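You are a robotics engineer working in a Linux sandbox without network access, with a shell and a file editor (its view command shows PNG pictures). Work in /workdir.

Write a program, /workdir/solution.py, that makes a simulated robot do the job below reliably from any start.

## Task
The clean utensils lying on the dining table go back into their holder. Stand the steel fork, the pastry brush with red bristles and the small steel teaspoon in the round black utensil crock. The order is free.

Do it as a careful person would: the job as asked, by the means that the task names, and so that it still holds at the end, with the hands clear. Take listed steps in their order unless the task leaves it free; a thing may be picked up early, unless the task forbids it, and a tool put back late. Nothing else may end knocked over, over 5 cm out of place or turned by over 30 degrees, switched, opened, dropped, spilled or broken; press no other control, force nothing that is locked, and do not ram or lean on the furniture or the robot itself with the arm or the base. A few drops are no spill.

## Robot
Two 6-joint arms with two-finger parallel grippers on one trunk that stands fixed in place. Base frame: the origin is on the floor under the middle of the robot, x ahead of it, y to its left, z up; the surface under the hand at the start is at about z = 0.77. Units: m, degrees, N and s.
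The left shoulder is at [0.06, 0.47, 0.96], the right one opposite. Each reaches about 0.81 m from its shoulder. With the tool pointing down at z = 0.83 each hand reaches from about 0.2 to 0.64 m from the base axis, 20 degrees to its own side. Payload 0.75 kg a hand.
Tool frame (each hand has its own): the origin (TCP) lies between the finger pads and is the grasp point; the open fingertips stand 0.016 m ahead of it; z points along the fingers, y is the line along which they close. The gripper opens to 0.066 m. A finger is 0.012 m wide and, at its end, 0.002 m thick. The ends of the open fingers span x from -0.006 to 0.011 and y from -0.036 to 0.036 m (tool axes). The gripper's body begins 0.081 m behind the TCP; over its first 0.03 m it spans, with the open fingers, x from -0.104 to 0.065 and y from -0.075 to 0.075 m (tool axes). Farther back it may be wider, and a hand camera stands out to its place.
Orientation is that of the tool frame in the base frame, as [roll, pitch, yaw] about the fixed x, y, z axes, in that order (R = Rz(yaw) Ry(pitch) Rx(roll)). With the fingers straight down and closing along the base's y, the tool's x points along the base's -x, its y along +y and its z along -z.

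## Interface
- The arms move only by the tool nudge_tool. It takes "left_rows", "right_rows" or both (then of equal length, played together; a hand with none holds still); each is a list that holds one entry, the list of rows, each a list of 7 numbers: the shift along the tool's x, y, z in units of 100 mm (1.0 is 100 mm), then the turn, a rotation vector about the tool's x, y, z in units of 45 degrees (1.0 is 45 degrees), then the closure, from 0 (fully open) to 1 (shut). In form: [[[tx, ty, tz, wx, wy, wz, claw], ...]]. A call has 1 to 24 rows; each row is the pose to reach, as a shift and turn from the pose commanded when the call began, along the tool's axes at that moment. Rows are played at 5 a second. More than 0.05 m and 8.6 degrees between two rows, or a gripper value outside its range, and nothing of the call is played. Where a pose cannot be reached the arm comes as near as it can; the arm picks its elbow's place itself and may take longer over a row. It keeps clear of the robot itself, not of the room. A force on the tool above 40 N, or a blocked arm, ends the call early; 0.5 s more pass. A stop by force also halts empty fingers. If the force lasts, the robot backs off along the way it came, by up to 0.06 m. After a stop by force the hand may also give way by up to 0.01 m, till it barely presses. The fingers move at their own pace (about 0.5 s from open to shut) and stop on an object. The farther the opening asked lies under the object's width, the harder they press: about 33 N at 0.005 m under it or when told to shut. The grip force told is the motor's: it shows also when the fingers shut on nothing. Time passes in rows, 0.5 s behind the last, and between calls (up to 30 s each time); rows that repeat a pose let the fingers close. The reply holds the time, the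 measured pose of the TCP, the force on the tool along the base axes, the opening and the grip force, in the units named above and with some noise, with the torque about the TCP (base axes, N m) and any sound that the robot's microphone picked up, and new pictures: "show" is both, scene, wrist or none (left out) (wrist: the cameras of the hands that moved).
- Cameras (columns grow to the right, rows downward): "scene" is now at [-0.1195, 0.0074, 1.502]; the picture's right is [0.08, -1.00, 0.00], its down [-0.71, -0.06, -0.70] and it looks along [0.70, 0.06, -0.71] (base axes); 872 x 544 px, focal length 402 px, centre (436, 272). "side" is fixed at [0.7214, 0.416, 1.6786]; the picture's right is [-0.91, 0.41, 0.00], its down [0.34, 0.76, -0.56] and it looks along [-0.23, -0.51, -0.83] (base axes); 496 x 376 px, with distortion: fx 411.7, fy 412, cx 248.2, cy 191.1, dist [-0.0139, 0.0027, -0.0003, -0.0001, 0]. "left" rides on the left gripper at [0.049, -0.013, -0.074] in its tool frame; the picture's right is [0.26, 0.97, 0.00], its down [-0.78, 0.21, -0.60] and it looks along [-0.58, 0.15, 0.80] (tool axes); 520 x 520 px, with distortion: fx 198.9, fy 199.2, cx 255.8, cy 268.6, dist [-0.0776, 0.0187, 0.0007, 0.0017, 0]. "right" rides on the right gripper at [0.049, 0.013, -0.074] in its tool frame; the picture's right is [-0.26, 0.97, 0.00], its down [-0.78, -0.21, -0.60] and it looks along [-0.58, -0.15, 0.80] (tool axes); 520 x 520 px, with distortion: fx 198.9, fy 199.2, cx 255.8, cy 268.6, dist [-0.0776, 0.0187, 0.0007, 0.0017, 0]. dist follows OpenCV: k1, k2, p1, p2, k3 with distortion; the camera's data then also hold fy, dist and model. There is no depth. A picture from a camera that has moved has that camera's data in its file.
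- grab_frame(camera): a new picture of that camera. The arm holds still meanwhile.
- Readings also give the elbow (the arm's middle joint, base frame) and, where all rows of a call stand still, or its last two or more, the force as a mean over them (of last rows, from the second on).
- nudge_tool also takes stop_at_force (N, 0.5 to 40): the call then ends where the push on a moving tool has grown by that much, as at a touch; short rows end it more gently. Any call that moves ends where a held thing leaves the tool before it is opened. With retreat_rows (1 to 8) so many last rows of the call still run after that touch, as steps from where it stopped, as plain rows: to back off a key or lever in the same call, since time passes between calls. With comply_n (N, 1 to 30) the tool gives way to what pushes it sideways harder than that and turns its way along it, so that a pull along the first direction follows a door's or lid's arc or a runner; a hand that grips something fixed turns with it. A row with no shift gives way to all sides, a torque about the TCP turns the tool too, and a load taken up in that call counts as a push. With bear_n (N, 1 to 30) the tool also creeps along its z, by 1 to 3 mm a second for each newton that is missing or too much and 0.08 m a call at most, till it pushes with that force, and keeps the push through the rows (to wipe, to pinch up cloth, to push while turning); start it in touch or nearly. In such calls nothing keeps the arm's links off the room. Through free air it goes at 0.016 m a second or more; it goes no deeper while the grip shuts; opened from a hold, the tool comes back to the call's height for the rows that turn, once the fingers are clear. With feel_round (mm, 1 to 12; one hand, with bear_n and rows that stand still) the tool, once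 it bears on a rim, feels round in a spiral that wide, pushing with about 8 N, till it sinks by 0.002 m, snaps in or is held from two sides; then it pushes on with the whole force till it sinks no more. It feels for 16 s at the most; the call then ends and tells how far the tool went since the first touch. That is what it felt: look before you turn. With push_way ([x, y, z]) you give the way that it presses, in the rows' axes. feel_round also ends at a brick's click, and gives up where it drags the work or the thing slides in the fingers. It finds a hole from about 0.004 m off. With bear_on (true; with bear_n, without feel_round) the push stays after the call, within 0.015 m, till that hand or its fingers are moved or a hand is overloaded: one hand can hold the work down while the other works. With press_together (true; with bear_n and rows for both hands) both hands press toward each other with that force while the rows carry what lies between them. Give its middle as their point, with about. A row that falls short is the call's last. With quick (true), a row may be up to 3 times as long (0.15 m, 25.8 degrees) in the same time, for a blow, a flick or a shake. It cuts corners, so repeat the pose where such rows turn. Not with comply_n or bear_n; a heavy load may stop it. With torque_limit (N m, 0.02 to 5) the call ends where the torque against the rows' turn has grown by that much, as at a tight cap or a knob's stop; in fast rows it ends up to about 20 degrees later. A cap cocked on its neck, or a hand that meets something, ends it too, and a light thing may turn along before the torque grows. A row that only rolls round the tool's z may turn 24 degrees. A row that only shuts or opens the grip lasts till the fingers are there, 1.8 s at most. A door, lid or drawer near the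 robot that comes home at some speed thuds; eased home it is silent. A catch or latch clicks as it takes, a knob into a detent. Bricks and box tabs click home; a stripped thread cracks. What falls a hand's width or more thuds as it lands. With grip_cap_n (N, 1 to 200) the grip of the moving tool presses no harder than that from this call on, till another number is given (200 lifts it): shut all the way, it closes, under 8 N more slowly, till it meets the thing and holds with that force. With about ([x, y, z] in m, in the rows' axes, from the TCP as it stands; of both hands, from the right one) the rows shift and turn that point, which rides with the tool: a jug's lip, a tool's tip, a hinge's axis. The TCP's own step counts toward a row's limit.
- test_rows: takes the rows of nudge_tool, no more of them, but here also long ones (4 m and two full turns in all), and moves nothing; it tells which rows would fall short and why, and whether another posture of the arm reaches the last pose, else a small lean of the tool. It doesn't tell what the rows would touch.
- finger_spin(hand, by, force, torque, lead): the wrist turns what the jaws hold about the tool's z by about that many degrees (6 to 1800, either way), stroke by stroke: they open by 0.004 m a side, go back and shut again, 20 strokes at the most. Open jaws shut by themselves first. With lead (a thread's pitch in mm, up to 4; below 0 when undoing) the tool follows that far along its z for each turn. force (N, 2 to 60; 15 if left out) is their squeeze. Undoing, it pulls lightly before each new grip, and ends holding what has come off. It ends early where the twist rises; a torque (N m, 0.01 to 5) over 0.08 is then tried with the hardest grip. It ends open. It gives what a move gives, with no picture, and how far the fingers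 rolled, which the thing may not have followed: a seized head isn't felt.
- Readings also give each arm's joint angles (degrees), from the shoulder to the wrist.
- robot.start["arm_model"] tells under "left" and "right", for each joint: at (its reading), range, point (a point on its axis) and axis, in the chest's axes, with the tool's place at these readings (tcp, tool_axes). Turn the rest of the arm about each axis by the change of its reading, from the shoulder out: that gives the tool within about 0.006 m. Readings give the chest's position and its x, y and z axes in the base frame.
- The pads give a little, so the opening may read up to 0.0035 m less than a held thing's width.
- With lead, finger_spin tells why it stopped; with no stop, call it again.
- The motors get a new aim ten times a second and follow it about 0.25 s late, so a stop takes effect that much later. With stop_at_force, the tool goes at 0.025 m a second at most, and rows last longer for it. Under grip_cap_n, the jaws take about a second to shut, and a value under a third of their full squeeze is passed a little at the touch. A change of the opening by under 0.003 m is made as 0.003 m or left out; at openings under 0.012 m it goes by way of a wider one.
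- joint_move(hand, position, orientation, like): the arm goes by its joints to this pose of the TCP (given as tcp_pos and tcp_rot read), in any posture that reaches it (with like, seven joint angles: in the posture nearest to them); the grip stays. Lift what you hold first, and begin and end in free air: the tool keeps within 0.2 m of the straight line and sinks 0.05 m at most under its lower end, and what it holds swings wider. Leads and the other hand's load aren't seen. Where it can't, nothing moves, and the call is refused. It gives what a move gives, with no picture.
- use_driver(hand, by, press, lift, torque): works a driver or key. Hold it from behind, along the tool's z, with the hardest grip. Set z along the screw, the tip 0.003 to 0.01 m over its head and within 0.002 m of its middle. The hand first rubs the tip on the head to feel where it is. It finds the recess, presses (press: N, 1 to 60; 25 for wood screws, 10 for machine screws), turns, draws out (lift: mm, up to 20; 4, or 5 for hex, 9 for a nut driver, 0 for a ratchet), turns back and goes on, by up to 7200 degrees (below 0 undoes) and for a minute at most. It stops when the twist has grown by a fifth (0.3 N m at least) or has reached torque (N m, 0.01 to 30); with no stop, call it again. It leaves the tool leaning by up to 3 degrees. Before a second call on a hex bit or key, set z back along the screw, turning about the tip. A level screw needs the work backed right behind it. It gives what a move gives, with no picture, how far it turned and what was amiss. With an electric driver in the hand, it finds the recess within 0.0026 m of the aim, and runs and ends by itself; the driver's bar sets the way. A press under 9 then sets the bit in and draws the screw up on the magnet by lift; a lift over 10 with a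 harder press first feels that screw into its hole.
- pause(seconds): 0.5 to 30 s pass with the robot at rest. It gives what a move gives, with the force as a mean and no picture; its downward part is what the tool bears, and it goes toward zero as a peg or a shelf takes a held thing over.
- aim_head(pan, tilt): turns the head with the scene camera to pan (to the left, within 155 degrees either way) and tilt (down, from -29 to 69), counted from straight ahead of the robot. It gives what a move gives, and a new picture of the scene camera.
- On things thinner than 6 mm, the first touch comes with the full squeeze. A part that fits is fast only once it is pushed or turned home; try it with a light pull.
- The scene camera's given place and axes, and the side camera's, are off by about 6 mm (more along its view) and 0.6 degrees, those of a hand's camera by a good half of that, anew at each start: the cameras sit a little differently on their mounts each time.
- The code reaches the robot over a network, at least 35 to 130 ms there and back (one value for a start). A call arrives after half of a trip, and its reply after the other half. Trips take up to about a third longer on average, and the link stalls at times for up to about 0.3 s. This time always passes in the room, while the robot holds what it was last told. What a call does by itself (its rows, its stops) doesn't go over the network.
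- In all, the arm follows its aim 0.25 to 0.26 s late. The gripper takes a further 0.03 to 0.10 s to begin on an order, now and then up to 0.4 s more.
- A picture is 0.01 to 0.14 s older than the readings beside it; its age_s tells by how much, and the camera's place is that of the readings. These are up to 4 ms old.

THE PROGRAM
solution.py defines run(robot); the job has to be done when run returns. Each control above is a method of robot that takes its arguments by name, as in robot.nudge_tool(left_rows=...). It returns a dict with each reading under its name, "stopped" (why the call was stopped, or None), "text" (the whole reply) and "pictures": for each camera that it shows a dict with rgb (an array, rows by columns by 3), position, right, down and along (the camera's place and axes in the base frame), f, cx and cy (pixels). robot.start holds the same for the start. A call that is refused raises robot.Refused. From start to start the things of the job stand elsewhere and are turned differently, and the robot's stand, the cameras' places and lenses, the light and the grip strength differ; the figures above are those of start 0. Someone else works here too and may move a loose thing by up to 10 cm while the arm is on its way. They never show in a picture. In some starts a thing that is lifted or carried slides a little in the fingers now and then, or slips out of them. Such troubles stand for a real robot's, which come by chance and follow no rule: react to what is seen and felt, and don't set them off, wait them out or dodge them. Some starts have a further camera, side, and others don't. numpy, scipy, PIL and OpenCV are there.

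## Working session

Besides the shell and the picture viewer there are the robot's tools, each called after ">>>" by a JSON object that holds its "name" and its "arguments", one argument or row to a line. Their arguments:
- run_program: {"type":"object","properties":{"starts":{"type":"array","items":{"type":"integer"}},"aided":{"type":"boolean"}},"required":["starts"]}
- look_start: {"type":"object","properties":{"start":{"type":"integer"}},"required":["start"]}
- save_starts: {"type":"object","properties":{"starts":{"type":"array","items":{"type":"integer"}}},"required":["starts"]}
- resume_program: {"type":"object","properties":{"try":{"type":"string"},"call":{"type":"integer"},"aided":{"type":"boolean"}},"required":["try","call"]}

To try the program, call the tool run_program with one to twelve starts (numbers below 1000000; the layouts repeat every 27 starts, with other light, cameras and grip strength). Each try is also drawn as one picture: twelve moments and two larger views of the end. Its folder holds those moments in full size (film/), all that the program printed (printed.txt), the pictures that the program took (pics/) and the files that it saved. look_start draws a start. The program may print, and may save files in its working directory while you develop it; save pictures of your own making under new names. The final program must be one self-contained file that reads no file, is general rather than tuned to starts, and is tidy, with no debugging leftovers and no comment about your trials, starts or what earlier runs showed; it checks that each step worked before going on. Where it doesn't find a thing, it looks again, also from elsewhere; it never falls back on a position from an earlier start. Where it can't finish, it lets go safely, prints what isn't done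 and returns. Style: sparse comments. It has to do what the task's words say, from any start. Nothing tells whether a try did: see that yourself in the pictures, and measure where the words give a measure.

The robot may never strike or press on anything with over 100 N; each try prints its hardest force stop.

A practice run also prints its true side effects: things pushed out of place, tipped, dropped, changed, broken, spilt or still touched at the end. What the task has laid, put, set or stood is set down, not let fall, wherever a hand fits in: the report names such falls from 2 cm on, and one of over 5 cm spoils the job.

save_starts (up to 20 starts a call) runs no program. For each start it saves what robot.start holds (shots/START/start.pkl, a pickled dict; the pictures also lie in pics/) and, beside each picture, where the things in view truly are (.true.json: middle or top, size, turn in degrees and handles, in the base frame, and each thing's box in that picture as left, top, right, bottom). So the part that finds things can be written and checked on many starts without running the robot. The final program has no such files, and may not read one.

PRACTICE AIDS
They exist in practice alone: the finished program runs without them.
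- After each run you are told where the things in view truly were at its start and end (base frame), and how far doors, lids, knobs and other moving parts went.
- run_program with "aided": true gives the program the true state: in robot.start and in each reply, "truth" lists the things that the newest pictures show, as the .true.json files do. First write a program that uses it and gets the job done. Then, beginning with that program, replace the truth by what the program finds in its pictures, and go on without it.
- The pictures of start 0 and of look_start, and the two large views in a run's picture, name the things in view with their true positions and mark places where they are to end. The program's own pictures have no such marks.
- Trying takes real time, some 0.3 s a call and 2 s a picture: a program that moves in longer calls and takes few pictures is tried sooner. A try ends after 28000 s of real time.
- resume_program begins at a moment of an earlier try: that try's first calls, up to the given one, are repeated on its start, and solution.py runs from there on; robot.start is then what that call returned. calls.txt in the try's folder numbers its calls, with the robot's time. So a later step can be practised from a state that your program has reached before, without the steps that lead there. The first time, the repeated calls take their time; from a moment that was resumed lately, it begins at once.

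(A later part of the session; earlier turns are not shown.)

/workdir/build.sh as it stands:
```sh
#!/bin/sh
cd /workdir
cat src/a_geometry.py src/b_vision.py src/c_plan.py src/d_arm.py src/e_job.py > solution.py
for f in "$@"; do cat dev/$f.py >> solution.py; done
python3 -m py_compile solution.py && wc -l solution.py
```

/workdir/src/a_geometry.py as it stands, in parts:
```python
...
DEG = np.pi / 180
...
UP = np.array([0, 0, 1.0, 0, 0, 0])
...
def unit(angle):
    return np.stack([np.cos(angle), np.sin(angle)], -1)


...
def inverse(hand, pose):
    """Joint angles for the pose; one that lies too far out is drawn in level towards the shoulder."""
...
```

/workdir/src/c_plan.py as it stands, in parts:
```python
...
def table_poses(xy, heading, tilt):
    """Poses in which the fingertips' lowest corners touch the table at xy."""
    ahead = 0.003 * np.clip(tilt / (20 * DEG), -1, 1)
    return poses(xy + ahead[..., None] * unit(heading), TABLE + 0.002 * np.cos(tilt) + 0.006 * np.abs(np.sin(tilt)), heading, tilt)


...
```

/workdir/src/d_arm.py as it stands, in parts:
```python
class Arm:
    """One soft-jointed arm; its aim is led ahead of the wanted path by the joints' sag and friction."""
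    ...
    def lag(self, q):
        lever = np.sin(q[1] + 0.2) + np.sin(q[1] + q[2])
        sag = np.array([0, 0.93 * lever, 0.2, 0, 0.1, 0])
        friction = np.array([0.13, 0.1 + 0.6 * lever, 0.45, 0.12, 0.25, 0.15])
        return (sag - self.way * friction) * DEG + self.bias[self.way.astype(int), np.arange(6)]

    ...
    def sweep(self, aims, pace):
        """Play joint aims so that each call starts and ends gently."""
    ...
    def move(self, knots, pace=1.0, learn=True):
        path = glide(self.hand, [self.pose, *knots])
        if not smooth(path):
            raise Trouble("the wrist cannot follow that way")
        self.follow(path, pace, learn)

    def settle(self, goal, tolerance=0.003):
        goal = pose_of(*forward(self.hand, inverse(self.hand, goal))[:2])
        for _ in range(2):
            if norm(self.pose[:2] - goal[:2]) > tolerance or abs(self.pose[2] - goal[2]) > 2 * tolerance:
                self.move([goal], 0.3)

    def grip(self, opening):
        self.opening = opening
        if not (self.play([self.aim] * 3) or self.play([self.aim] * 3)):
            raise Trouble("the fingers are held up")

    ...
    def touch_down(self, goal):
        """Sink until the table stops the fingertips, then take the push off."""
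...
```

```bash
cd /workdir; cat > dev/e9.py <<'E'


def run(robot):
    arm = Arm(robot, "right"); arm.opening = 0.036
    def show(tag):
        r = robot.grab_frame(camera="right"); T = r["truth"]; T = T["things"] if isinstance(T, dict) else T
        for t in T:
            if t["name"] == "fork":
                print(tag, "pose", np.round(arm.pose[:3], 4), np.round(arm.pose[3:] / DEG, 1), "true tilt", t["tilt"], t["centre"], t["foot_top_z"], "w", arm.width)
    goal = table_poses(np.array([0.4560, -0.1550]) + 0.003 * unit(-81 * DEG), -81 * DEG, np.array(-30 * DEG))
    arm.way = np.zeros(6)
    arm.move([goal + 0.03 * UP], 0.4)
    for variant in ("plain", "two", "deep", "plain", "two", "deep"):
        arm.settle(goal + 0.018 * UP)
        arm.touch_down(goal)
        z0 = arm.pose[2]
        if variant == "two":
            arm.grip(0.019)
            low = inverse("right", arm.pose - 0.004 * UP)
            arm.sweep([low - arm.lag(low)], 0.2)
        if variant == "deep":
            low = inverse("right", arm.pose - 0.004 * UP)
            arm.sweep([low - arm.lag(low)], 0.2)
        arm.grip(0)
        print(variant, "z touch %.4f shut %.4f" % (z0, arm.pose[2]))
        try:
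            here = arm.pose
            arm.move([here + 0.07 * UP], 0.4, False)
            show("  lifted")
            arm.move([here + 0.002 * UP], 0.3, False)
        except Trouble as e:
            print(e)
        arm.grip(0.036)
        arm.move([goal + 0.03 * UP], 0.4)
E
./build.sh e9
```

```text
1155 solution.py
```

>>> {"name": "resume_program", "arguments": {
  "try": "runs/016_start197",
  "call": 60,
  "aided": true
}}

```text
start 197: the program ran to its end; ended at 254 s after 89 calls; force stops 0; side effects: none; picture: runs/019_start197/film.png
truly, at the start (base frame, m): teaspoon middle [0.579, 0.228, 0.772], turned -16.0 degrees; utensil crock middle [0.69, -0.077, 0.855], turned -67.0 degrees; pastry brush middle [0.551, 0.075, 0.776], turned -96.0 degrees; fork middle [0.457, -0.088, 0.772], turned 97.0 degrees
truly, at the end (base frame, m): teaspoon middle [0.659, -0.076, 0.832], turned 0.0 degrees; utensil crock middle [0.69, -0.077, 0.855], turned -67.0 degrees; pastry brush middle [0.551, 0.075, 0.776], turned -96.0 degrees; fork middle [0.466, -0.091, 0.772], turned 93.0 degrees; mustard bottle middle [0.77, 0.088, 0.812], turned -180.0 degrees
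plain z touch 0.7638 shut 0.7638
  lifted pose [ 0.4573 -0.1532  0.8334] [-80.6 -30.1   0.2] true tilt 10 [0.461, -0.087, 0.832] [0.814, 0.85] w 0.0108
two z touch 0.7640 shut 0.7638
stopped in row 8 (right hand): the held thing left the tool; the commanded pose is now the measured one
deep z touch 0.7641 shut 0.7638
  lifted pose [ 0.4644 -0.1544  0.8386] [-82.3 -30.6   1.1] true tilt 9 [0.471, -0.088, 0.838] [0.822, 0.854] w 0.0108
plain z touch 0.7642 shut 0.7644
  lifted pose [ 0.4544 -0.1571  0.837 ] [-80.6 -30.2  -0.3] true tilt 20 [0.458, -0.09, 0.822] [0.79, 0.855] w 0.0108
two z touch 0.7642 shut 0.7639
  lifted pose [ 0.4578 -0.1556  0.835 ] [-80.7 -30.4   0.7] true tilt 26 [0.463, -0.095, 0.812] [0.77, 0.855] w 0.0108
deep z touch 0.7640 shut 0.7636
  lifted pose [ 0.4596 -0.1559  0.8331] [-80.9 -30.4   0.5] true tilt 15 [0.465, -0.091, 0.826] [0.8, 0.851] w 0.0112
```

```bash
cd /workdir && ls && cat build.sh && wc -l src/*.py dev/*.py && cat src/a_geometry.py src/b_vision.py
```

```text
__pycache__
build.sh
dev
mont.py
old
pics
runs
shots
solution.py
src
start0
summ.py
tmp
#!/bin/sh
cd /workdir
cat src/a_geometry.py src/b_vision.py src/c_plan.py src/d_arm.py src/e_job.py > solution.py
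for f in "$@"; do cat dev/$f.py >> solution.py; done
python3 -m py_compile solution.py && wc -l solution.py
  183 src/a_geometry.py
  263 src/b_vision.py
  290 src/c_plan.py
  123 src/d_arm.py
  262 src/e_job.py
   14 dev/aided.py
   25 dev/cam.py
   26 dev/data.py
   43 dev/e1.py
   13 dev/e2.py
   29 dev/e3.py
   12 dev/e4.py
   32 dev/e5.py
   12 dev/e6.py
   14 dev/e7.py
   20 dev/e8.py
   34 dev/e9.py
   78 dev/explib.py
   93 dev/explib2.py
   95 dev/harness.py
   25 dev/held.py
   19 dev/hist.py
   12 dev/j.py
   56 dev/kin.py
   18 dev/lib.py
   22 dev/rimset.py
   12 dev/x1.py
 1825 total
"""Stand the teaspoon, the fork and the pastry brush in the utensil crock.

A pose is [x, y, z, heading, tilt, lean]: the pinch point between the fingertips, the bearing of
the plane between the jaws, the fingers' forward tilt in that plane and the plane's sideways lean.
"""
import itertools
from collections import namedtuple

import cv2
import numpy as np
from scipy import ndimage, optimize
from scipy.spatial.transform import Rotation

DEG = np.pi / 180
TABLE, FLOOR, RIM = 0.77, 0.777, 0.94
CROCK_TOP, CROCK_BASE, MOUTH = 0.075, 0.068, 0.070
BOTTLE_RADIUS, BOTTLE_TOP = 0.028, TABLE + 0.10
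EDGE_FACE, FAR = 0.015, 0.92
TRUNK_FRONT, TRUNK_TOP = 0.135, 0.90

UNSEEN, GONE, SHOWS, CROCK_SHOWS = 0.15, 0.21, 0.38, 0.45

# inset and balance: from the handle's end to the grips for standing it and for a level carry.
Kind = namedtuple("Kind", "length inset balance opening stations widths")
KINDS = {
    "teaspoon": Kind(0.130, 0.014, 0.045, 0.036, (0, 0.090, 0.095, 0.102, 0.110, 0.119, 0.126, 0.130),
                     (0.0134, 0.0064, 0.0156, 0.0234, 0.026, 0.0234, 0.0156, 0.001)),
    "fork": Kind(0.180, 0.020, 0.070, 0.036, (0, 0.125, 0.126, 0.180), (0.0134, 0.007, 0.022, 0.022)),
    "pastry brush": Kind(0.206, 0.035, 0.090, 0.044, (0, 0.003, 0.010, 0.060, 0.100, 0.147, 0.148, 0.206),
                         (0.002, 0.013, 0.0186, 0.0172, 0.0186, 0.026, 0.036, 0.036)),
}

SIDE = {"right": 1.0, "left": -1.0}
UPPER, FORE, WRIST, PINCH = np.array([0.06, 0.0, 0.30]), 0.30, 0.20, 0.014
REACH = 0.597
JOINT_LOW = np.array([-170, -100, 5, -165, 14, -168]) * DEG
JOINT_HIGH = np.array([170, 100, 170, 165, 122, 168]) * DEG
FULL_OPENING = 0.066
GRIPPER_BLOCKS = [((-0.03, -0.075, -0.111), (0.03, 0.075, -0.08)), ((0.038, -0.026, -0.09), (0.065, 0.026, -0.066)),
                  ((-0.11, -0.025, -0.137), (-0.06, 0.025, -0.088)), ((-0.04, -0.035, -0.23), (0.04, 0.035, -0.11))]
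UP = np.array([0, 0, 1.0, 0, 0, 0])


class Trouble(Exception):
    """A step did not go as planned."""


def turn(axis, angle):
    i, j = (axis + 1) % 3, (axis + 2) % 3
    R = np.zeros(np.shape(angle) + (3, 3))
    R[..., axis, axis] = 1
    R[..., i, i] = R[..., j, j] = np.cos(angle)
    R[..., j, i], R[..., i, j] = np.sin(angle), -np.sin(angle)
    return R


def unit(angle):
    return np.stack([np.cos(angle), np.sin(angle)], -1)


def wrap(angle):
    return (angle + np.pi) % (2 * np.pi) - np.pi


def norm(v):
    return np.linalg.norm(v, axis=-1)


def grid(*axes):
    return [a.ravel() for a in np.meshgrid(*axes, indexing="ij")]


def poses(xy, z, heading, tilt, lean=0.0):
    return np.stack(np.broadcast_arrays(xy[..., 0], xy[..., 1], z, heading, tilt, lean), -1)


def shoulder(hand):
    return np.array([0.06, -0.47 * SIDE[hand], 0.96])


def bearing(hand, xy):
    d = xy - shoulder(hand)[:2]
    return np.arctan2(d[..., 1], d[..., 0])


def tool_axes(pose):
    return turn(2, pose[..., 3]) @ turn(0, pose[..., 5]) @ turn(1, np.pi - pose[..., 4])


def wrist_offset(hand, pose):
    return pose[..., :3] - (WRIST + PINCH) * tool_axes(pose)[..., 2] - shoulder(hand)


def forward(hand, q):
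    """The TCP, the tool's axes and the elbow at these joint angles."""
    s = SIDE[hand]
    upper = turn(2, s * q[..., 0]) @ turn(1, q[..., 1])
    fore = upper @ turn(1, q[..., 2])
    R = fore @ turn(2, s * q[..., 3]) @ turn(1, q[..., 4]) @ turn(2, s * q[..., 5])
    elbow = shoulder(hand) + upper @ UPPER
    return elbow + FORE * fore[..., 2] + WRIST * R[..., 2], R, elbow


def inverse(hand, pose):
    """Joint angles for the pose; one that lies too far out is drawn in level towards the shoulder."""
    s, w, upper = SIDE[hand], wrist_offset(hand, pose), norm(UPPER)
    out = np.minimum(norm(w[..., :2]), np.sqrt(np.maximum(REACH ** 2 - w[..., 2] ** 2, 0.01)))
    bend = np.arccos(np.clip((out ** 2 + w[..., 2] ** 2 - upper ** 2 - FORE ** 2) / (2 * upper * FORE), -1, 1))
    waist = np.arctan2(w[..., 1], w[..., 0])
    slope = np.arctan2(out, w[..., 2]) - np.arctan2(FORE * np.sin(bend), upper + FORE * np.cos(bend))
    lift = slope - np.arctan2(UPPER[0], UPPER[2])
    M = np.swapaxes(turn(2, waist) @ turn(1, slope + bend), -1, -2) @ tool_axes(pose)
    return np.stack([s * waist, lift, slope + bend - lift, s * np.arctan2(M[..., 1, 2], M[..., 0, 2]),
                     np.arccos(np.clip(M[..., 2, 2], -1, 1)), s * np.arctan2(M[..., 2, 1], -M[..., 2, 0])], -1)


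def in_range(q, margin=0.0):
    return np.all((q > JOINT_LOW + margin) & (q < JOINT_HIGH - margin), -1)


def reachable(hand, pose, spare=0.0):
    return (norm(wrist_offset(hand, pose)) <= REACH - spare) & in_range(inverse(hand, pose), 4 * DEG)


def pose_of(tcp, R):
    heading, lean = np.arctan2(-R[0, 1], R[1, 1]), np.arcsin(R[2, 1])
    fingers = (turn(2, heading) @ turn(0, lean)).T @ R[:, 2]
    return np.array([*(tcp + PINCH * R[:, 2]), heading, np.arctan2(fingers[0], -fingers[2]), lean])


def glide(hand, knots):
    """Joint path through the poses, turning the way that the wrist's range allows."""
    knots = np.array(knots)
    outward = bearing(hand, knots[:, :2])
    knots[:, 3] = outward + wrap(knots[:, 3] - outward)
    steps = np.abs(np.diff(knots, axis=0)) / [0.01, 0.01, 0.01, 3 * DEG, 3 * DEG, 3 * DEG]
    legs = [np.linspace(a, b, int(n) + 3)[1:] for a, b, n in zip(knots, knots[1:], steps.max(1))]
    return inverse(hand, np.vstack([knots[:1], *legs]))


def swing(start, goal):
    """Joint path that is straight in the joints."""
    return np.linspace(start, goal, int(np.abs(goal - start).max() / (3 * DEG)) + 3)


def smooth(path):
    return in_range(path, -3 * DEG).all() and np.abs(np.diff(path, axis=0)).max() < 20 * DEG


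def finger_solids(opening):
    """The corners of each finger, in the tool frame."""
    z, half, thick = np.array([[0.016, -0.051, -0.07], [0.006, 0.027, 0.027], [0.002, 0.028, 0.028]])
    return np.array([np.vstack([np.column_stack([a * half, b * (opening / 2 + c * thick), z]) for a in (-1, 1) for c in (0, 1)])
                     for b in (-1, 1)])


def hull_points(opening, spacing):
    """Points on the fingers and the gripper's body, in the tool frame."""
    corners = finger_solids(opening).reshape(8, 3, 3)
    parts = [np.linspace(corners[:, 0], corners[:, 1], int(0.15 / spacing)).reshape(-1, 3), corners[:, 2]]
    for low, high in GRIPPER_BLOCKS:
        parts.append(np.column_stack(grid(*[np.linspace(a, b, int((b - a) / spacing) + 2) for a, b in zip(low, high)])))
    return np.vstack(parts)


# inset: from the handle's end to the pinch; angle: from the fingers' direction forward to the head.
Hold = namedtuple("Hold", "name inset angle")


def load_points(hold):
    """Points along the held utensil up to its head, in the tool frame."""
    s = np.linspace(0, KINDS[hold.name].length, 8) - hold.inset
    return [0, 0, PINCH] + s[:, None] * [-np.sin(hold.angle), 0, np.cos(hold.angle)]


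def placed(hand, q, points):
    tcp, R, _ = forward(hand, q)
    return tcp[..., None, :] + points @ np.swapaxes(R, -1, -2)


def gap_to_cylinder(points, centre, radius, top):
    side, above = norm(points[..., :2] - centre) - radius, points[..., 2] - top
    return np.where((side > 0) & (above > 0), np.hypot(side, above), np.maximum(side, above))


def project(view, points):
    d = points - view["position"]
    depth = np.maximum(d @ view["along"], 1e-3)
    x, y = d @ view["right"] / depth, d @ view["down"] / depth
    k1, k2, p1, p2, k3 = view.get("dist", np.zeros(5))
    r2 = np.minimum(x * x + y * y, 5.0)
    gain = 1 + r2 * (k1 + r2 * (k2 + r2 * k3))
    x, y = x * gain + 2 * p1 * x * y + p2 * (r2 + 2 * x * x), y * gain + p1 * (r2 + 2 * y * y) + 2 * p2 * x * y
    return np.stack([view["f"] * x + view["cx"], view.get("fy", view["f"]) * y + view["cy"]], -1)


def sample(image, pixels):
    """The image at these pixels, NaN outside it."""
    flat = pixels.reshape(-1, pixels.shape[-2], 2).astype(np.float32)
    values = cv2.remap(image.astype(np.float32), flat, None, cv2.INTER_LINEAR, borderValue=(np.nan,) * 4)
    return values.reshape(pixels.shape[:-1] + image.shape[2:])


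def plane(middle, half, step, z=TABLE):
    x, y = [m + np.arange(-h, h + step / 2, step) for m, h in zip(middle, half)]
    return np.stack(np.broadcast_arrays(x[:, None], y[None], z), -1)


def redness(rgb):
    return (rgb[..., 0] - 2 * rgb[..., 1] + rgb[..., 2]) / (rgb.sum(-1) + 15)


def largest_blob(mask, radius):
    disc = cv2.getStructuringElement(cv2.MORPH_ELLIPSE, (2 * radius + 1,) * 2)
    labels, count = ndimage.label(cv2.morphologyEx(mask.astype(np.uint8), cv2.MORPH_OPEN, disc))
    return labels == 1 + np.argmax(np.bincount(labels.ravel())[1:]) if count else labels > 0


def table_outline(front, middle, half, depth):
    angle = np.linspace(90, 270, 31) * DEG
    x = np.concatenate([np.linspace(1.1, front + depth, 6)[:-1], front + depth * (1 + np.cos(angle)), np.linspace(front + depth, 1.1, 6)[1:]])
    return np.column_stack([x, middle + half * np.concatenate([np.ones(5), np.sin(angle), -np.ones(5)])])


def find_table(view):
    """Counter-clockwise outline of the red-brown table top with its rounded end."""
    red = np.clip(redness(cv2.GaussianBlur(view["rgb"].astype(np.float32), (0, 0), 2)), -0.02, 0.12)

    def contrast(shape, offsets):
        front, middle, half, depth = shape
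        rings = np.array([table_outline(front - d, middle, half + d, depth + d) for d in (*-offsets, *offsets)])
        inner, outer = np.split(sample(red, project(view, np.insert(rings, 2, TABLE, -1))), 2)
        return np.nan_to_num(inner - outer).mean()

    shapes = itertools.product(np.arange(0.2, 0.42, 0.02), np.arange(-0.4, 0.41, 0.02), [0.5], [0.4])
    shape = max(shapes, key=lambda s: contrast(s, np.array([0.015, 0.04])))
    fit = optimize.minimize(lambda s: -contrast(s, np.array([0.008, 0.016, 0.03])), shape, method="Nelder-Mead",
                            options={"initial_simplex": shape + 0.02 * np.eye(5, 4), "xatol": 1e-3})
    return table_outline(*fit.x + [EDGE_FACE, 0, -0.005, -EDGE_FACE])


def find_bottle(view, room):
    """Foot of the yellow bottle that stands among the utensils."""
    points = plane((0.7, 0), (0.45, 0.7), 0.003)
    rgb = np.nan_to_num(sample(cv2.GaussianBlur(view["rgb"].astype(np.float32), (0, 0), 1), project(view, points)))
    blob = largest_blob((redness(rgb) < -0.09) & (room.inside(points[..., :2]) > 0), 3)
    if blob.sum() < 60:
        return None
    seen = points[blob][:, :2]
    away = seen.mean(0) - view["position"][:2]
    away /= norm(away)
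    return seen.mean(0) + away * (np.percentile((seen - seen.mean(0)) @ away, 1) + 0.02)


def circle(centre, radius, angle=np.linspace(2 * np.pi, 0, 48, False)):
    """Points round a level circle, clockwise from above."""
    return np.asarray(centre)[..., None, :] + radius * np.insert(unit(angle), 2, 0, -1)


def silhouette(view, solid, margin):
    hull = cv2.convexHull(np.clip(project(view, solid), -3000, 3000).astype(np.int32))
    mask = cv2.fillConvexPoly(np.zeros(view["rgb"].shape[:2], np.uint8), hull, 1)
    return (cv2.dilate if margin > 0 else cv2.erode)(mask, np.ones((2 * abs(margin) + 1,) * 2)) > 0


def shades(view):
    """Brightness, redness and their local spread in units of a faint edge; NaN behind the hand's own fingers."""
    rgb = cv2.GaussianBlur(view["rgb"].astype(np.float32), (0, 0), 0.7)
    maps = np.dstack([np.log(rgb.mean(-1) + 8) / 0.6, redness(rgb) / 0.05])
    maps = np.dstack([maps, cv2.blur(cv2.morphologyEx(maps, cv2.MORPH_GRADIENT, np.ones((7, 7))).sum(-1), (5, 5))])
    for finger in view.get("fingers", ()):
        maps[silhouette(view, finger, 4)] = np.nan
    return maps


def across_outline(view, maps, outline, reach):
    """The maps so many pixels inside and outside closed outlines that run clockwise from above."""
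    pixels = project(view, outline)
    tangent = np.roll(pixels, -1, -2) - np.roll(pixels, 1, -2)
    inward = tangent[..., ::-1] * [-1, 1] / (norm(tangent)[..., None] + 1e-9)
    return sample(maps, pixels + reach * inward), sample(maps, pixels - reach * inward)


def saturate(contrast):
    return np.nan_to_num(contrast ** 2 / (1 + contrast ** 2), nan=UNSEEN)


def climb(score, start, steps, rounds):
    """Pattern search for the parameters with the highest score."""
    moves = np.column_stack(grid(*[(0, -1, 1)] * len(start))) * steps
    best = np.array(start, float)
    for _ in range(rounds):
        for _ in range(6):
            scores = score(best + moves)
            best = best + moves[scores.argmax()]
            if scores.argmax() == 0:
                break
        moves = moves / 2
    return best, scores.max()


def find_crock(view, middle, half):
    """The middle of the dark crock as seen from afar, and how well it shows."""
    maps = shades(view)
    pixel = norm(view["position"] - [*middle, RIM]) / view["f"]

    def darker(outline, reach):
        inside, outside = across_outline(view, maps, outline, reach)
        return saturate(1.2 * np.maximum(outside - inside, 0)[..., 0])

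    def score(places, reach):
        towards = view["position"] - places
        near_half = np.arctan2(towards[:, 1:2], towards[:, :1]) + np.linspace(85, -85, 12) * DEG
        foot = circle(places - [0, 0, RIM - TABLE], CROCK_BASE, near_half)
        sides = np.linspace(circle(places, CROCK_TOP, near_half), foot, 10, axis=1)[:, :-1]
        wall = darker(np.concatenate([sides[:, :, 0], foot, sides[:, ::-1, -1]], 1), reach + 1)[:, 1:-1]
        return 0.6 * darker(circle(places, MOUTH), reach).mean(-1) + 0.4 * wall.mean(-1) - 500 * (places[:, 2] - RIM) ** 2

    places = plane(middle, half, 0.008, RIM).reshape(-1, 3)
    place, _ = climb(lambda p: score(p, 0.008 / pixel), places[score(places, 0.008 / pixel).argmax()], 0.003, 1)
    place, best = climb(lambda p: score(p, max(0.0022 / pixel, 1.2)), place, 0.002, 3)
    return place[:2], best


def find_rim(view, guess):
    """The middle of the crock's rim as the hand's camera sees it from close by, or None if too little of it shows."""
    if view["position"][2] < RIM + 0.06:
        return None
    maps = shades(view)

    def edges(places, reach):
        """How the rim's outer edge shows against the room, and its inner edge against the dark inside."""
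        rims = np.array([circle(places, radius, np.linspace(2 * np.pi, 0, 72, False)) for radius in (CROCK_TOP, MOUTH)])
        inside, outside = across_outline(view, maps, rims, reach)
        contrast = np.maximum(outside - inside, 0)[..., :2].sum(-1)
        contrast[0, np.sum((view["position"] - rims[0]) * (rims[0] - places[:, None]), -1) > 0] = np.nan
        return contrast ** 2 / (1 + contrast ** 2)

    def score(places, reach):
        return np.nan_to_num(edges(places, reach), nan=0.4).mean((0, 2)) - norm((places - [*guess, RIM]) * [2, 2, 8]) ** 2

    places = np.vstack([plane(guess, (0.036, 0.036), 0.004, RIM + dz).reshape(-1, 3) for dz in (-0.008, 0, 0.008)])
    fits = [climb(lambda p: score(p, 4) + score(p, 2), place, 0.002, 3) for place in places[np.argsort(-score(places, 7))[:8]]]
    place = max(fits, key=lambda fit: fit[1])[0]
    shown = edges(place[None], 3)
    return place if np.nansum(shown) > 16 and np.nanmean(shown) > 0.5 else None


def outline_of(kind):
    """Points round the utensil: along it from its middle, and across it."""
    s, half = kind.stations, np.array(kind.widths) / 2
    corners = np.column_stack([np.r_[s, s[::-1], 0] - kind.length / 2, np.r_[half, -half[::-1], half[0]]])
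    way = np.append(0, np.cumsum(norm(np.diff(corners, axis=0) * [1, 2])))
    return np.column_stack([np.interp(np.linspace(0, way[-1], 100, False), way, c) for c in corners.T])


def edge_contrast(step, red=False):
    """How much a step from the wood to a utensil shows: steel and the brush's handle are less red."""
    return np.abs(step[..., 0]) + np.where(red, 0.7 * np.abs(step[..., 1]), np.maximum(-step[..., 1], 0))


def rough_places(view, maps, room, middle, half, step=0.002):
    """For each utensil, places (x, y, yaw) where both of its long edges show, best first."""
    points = plane(middle, (half + 0.11,) * 2, step, TABLE + 0.004)
    flat = sample(maps[..., :2], project(view, points))
    if half > 0.1:
        flat[(room.inside(points[::4, ::4, :2]).repeat(4, 0).repeat(4, 1)[:len(flat), :len(flat)] < 0.005) | (points[..., 0] > FAR)] = np.nan
    size, rim = len(flat), round(0.11 / step)
    centre, inner = np.full(2, (size - 1) / 2), size - 2 * rim
    found = {name: [] for name in KINDS}
    for yaw in np.arange(0, 180, 4) * DEG:
        spin = turn(2, yaw)[:2, :2]
        turned = cv2.warpAffine(flat, np.column_stack([spin[::-1], centre - spin[::-1] @ centre]), (size, size),
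                                flags=cv2.WARP_INVERSE_MAP | cv2.INTER_LINEAR, borderValue=(np.nan,) * 4)
        steps = turned[:-3] - turned[3:]
        left, right = saturate(edge_contrast(steps)), saturate(edge_contrast(-steps))
        for (name, kind), way in itertools.product(KINDS.items(), (1, -1)):
            s = np.linspace(0.006, min(kind.length - 0.008, 0.165), 16)
            offsets = np.column_stack([way * (s - kind.length / 2), np.interp(s, kind.stations, kind.widths) / 2])
            score = sum(np.minimum(left[rim - 2 + r:, rim + c:][:inner, :inner], right[rim - 2 - r:, rim + c:][:inner, :inner])
                        for c, r in np.round(offsets / step).astype(int))
            for _ in range(3):
                r, c = np.unravel_index(score.argmax(), score.shape)
                xy = middle + step * spin @ ([c + rim, r + rim - 0.5] - centre)
                found[name].append((-score[r, c], *xy, yaw + np.pi * (way < 0)))
                score[max(r - 8, 0):r + 9, max(c - 15, 0):c + 16] = 0
    for name, places in found.items():
        found[name] = []
        for _, *place in sorted(places)[:150]:
            if all(norm(np.subtract(place, p)[:2]) > 0.018 or abs(wrap(place[2] - p[2])) > 0.3 for p in found[name]):
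                found[name].append(place)
    return found


Lying = namedtuple("Lying", "middle yaw score")


def fit_utensil(view, maps, name, guess, table=TABLE):
    """Fit the place, turn and apparent size of the utensil's outline to the edges in the picture."""
    local, brush = outline_of(KINDS[name]), name == "pastry brush"
    ferrule = np.column_stack(grid((0.038, 0.050), (-0.006, 0, 0.006)))

    def score(fits):
        def lay(points):
            flat = fits[:, None, :2] + fits[:, 3, None, None] * points @ turn(2, -fits[:, 2])[:, :2, :2]
            return np.insert(flat, 2, table + (0.007 if brush else 0.003), -1)

        inside, outside = across_outline(view, maps, lay(local), 1.5)
        share = edge_contrast(inside - outside, brush & (local[:, 0] > 0.044)) / (1 + (inside + outside)[..., 2] / 2)
        total = np.average(np.nan_to_num(share, nan=UNSEEN), -1, np.where(np.isnan(share), 0.4, 1)) - 2 * (fits[:, 3] - 1) ** 2
        if brush:
            handle, head = np.split(sample(maps[..., 1], project(view, lay(ferrule))), 2, -1)
            total += 0.2 * np.tanh(np.nan_to_num(head - handle, nan=2).mean(-1) / 4) - 0.07
        return total

    (x, y, yaw, scale), best = climb(score, [*guess, 1], [0.004, 0.004, 2 * DEG, 0.03], 4)
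    return Lying([x, y] + (1 - scale) * KINDS[name].length / 2 * unit(yaw), yaw, best)


def find_utensils(view, room, middle, half, wanted):
    """The utensils that lie in a patch of the table; no two are taken for the same thing."""
    maps = shades(view)
    if view["position"][2] > RIM + 0.1:
        for centre, radius, top in ((room.crock, CROCK_TOP + 0.004, RIM), (room.bottle, 0.022, BOTTLE_TOP)):
            if centre is not None:
                maps[silhouette(view, np.vstack([circle([*centre, z], radius) for z in (TABLE, top)]), 1)] = np.nan
    options = []
    for name, places in rough_places(view, maps, room, np.array(middle), half).items():
        options.append([(0, name, None)])
        for fit in (fit_utensil(view, maps, name, place) for place in places[:16]):
            gain = fit.score - SHOWS - 0.07 * (name not in wanted) - 0.03 * sum(norm(fit.middle - xy) < 0.03 for xy in room.misses)
            if name in room.lying:
                known = room.lying[name]
                gain += 0.05 * np.exp(-(norm(fit.middle - known.middle) / 0.04) ** 2) * max(np.cos(fit.yaw - known.yaw), 0.5)
            if gain > 0:
                options[-1].append((gain, name, fit))

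    def apart(a, b):
        d = (b.middle - a.middle) @ turn(2, a.yaw)[:2, :2]
        return abs(d[0]) > 0.11 or abs(d[1]) > 0.018 or abs(np.sin(a.yaw - b.yaw)) > 0.35

    def possible(choice):
        return all(apart(*pair) for pair in itertools.combinations([fit for _, _, fit in choice if fit], 2))

    best = max(filter(possible, itertools.product(*options)), key=lambda choice: sum(gain for gain, _, _ in choice))
    return {name: fit for _, name, fit in best if fit}
```

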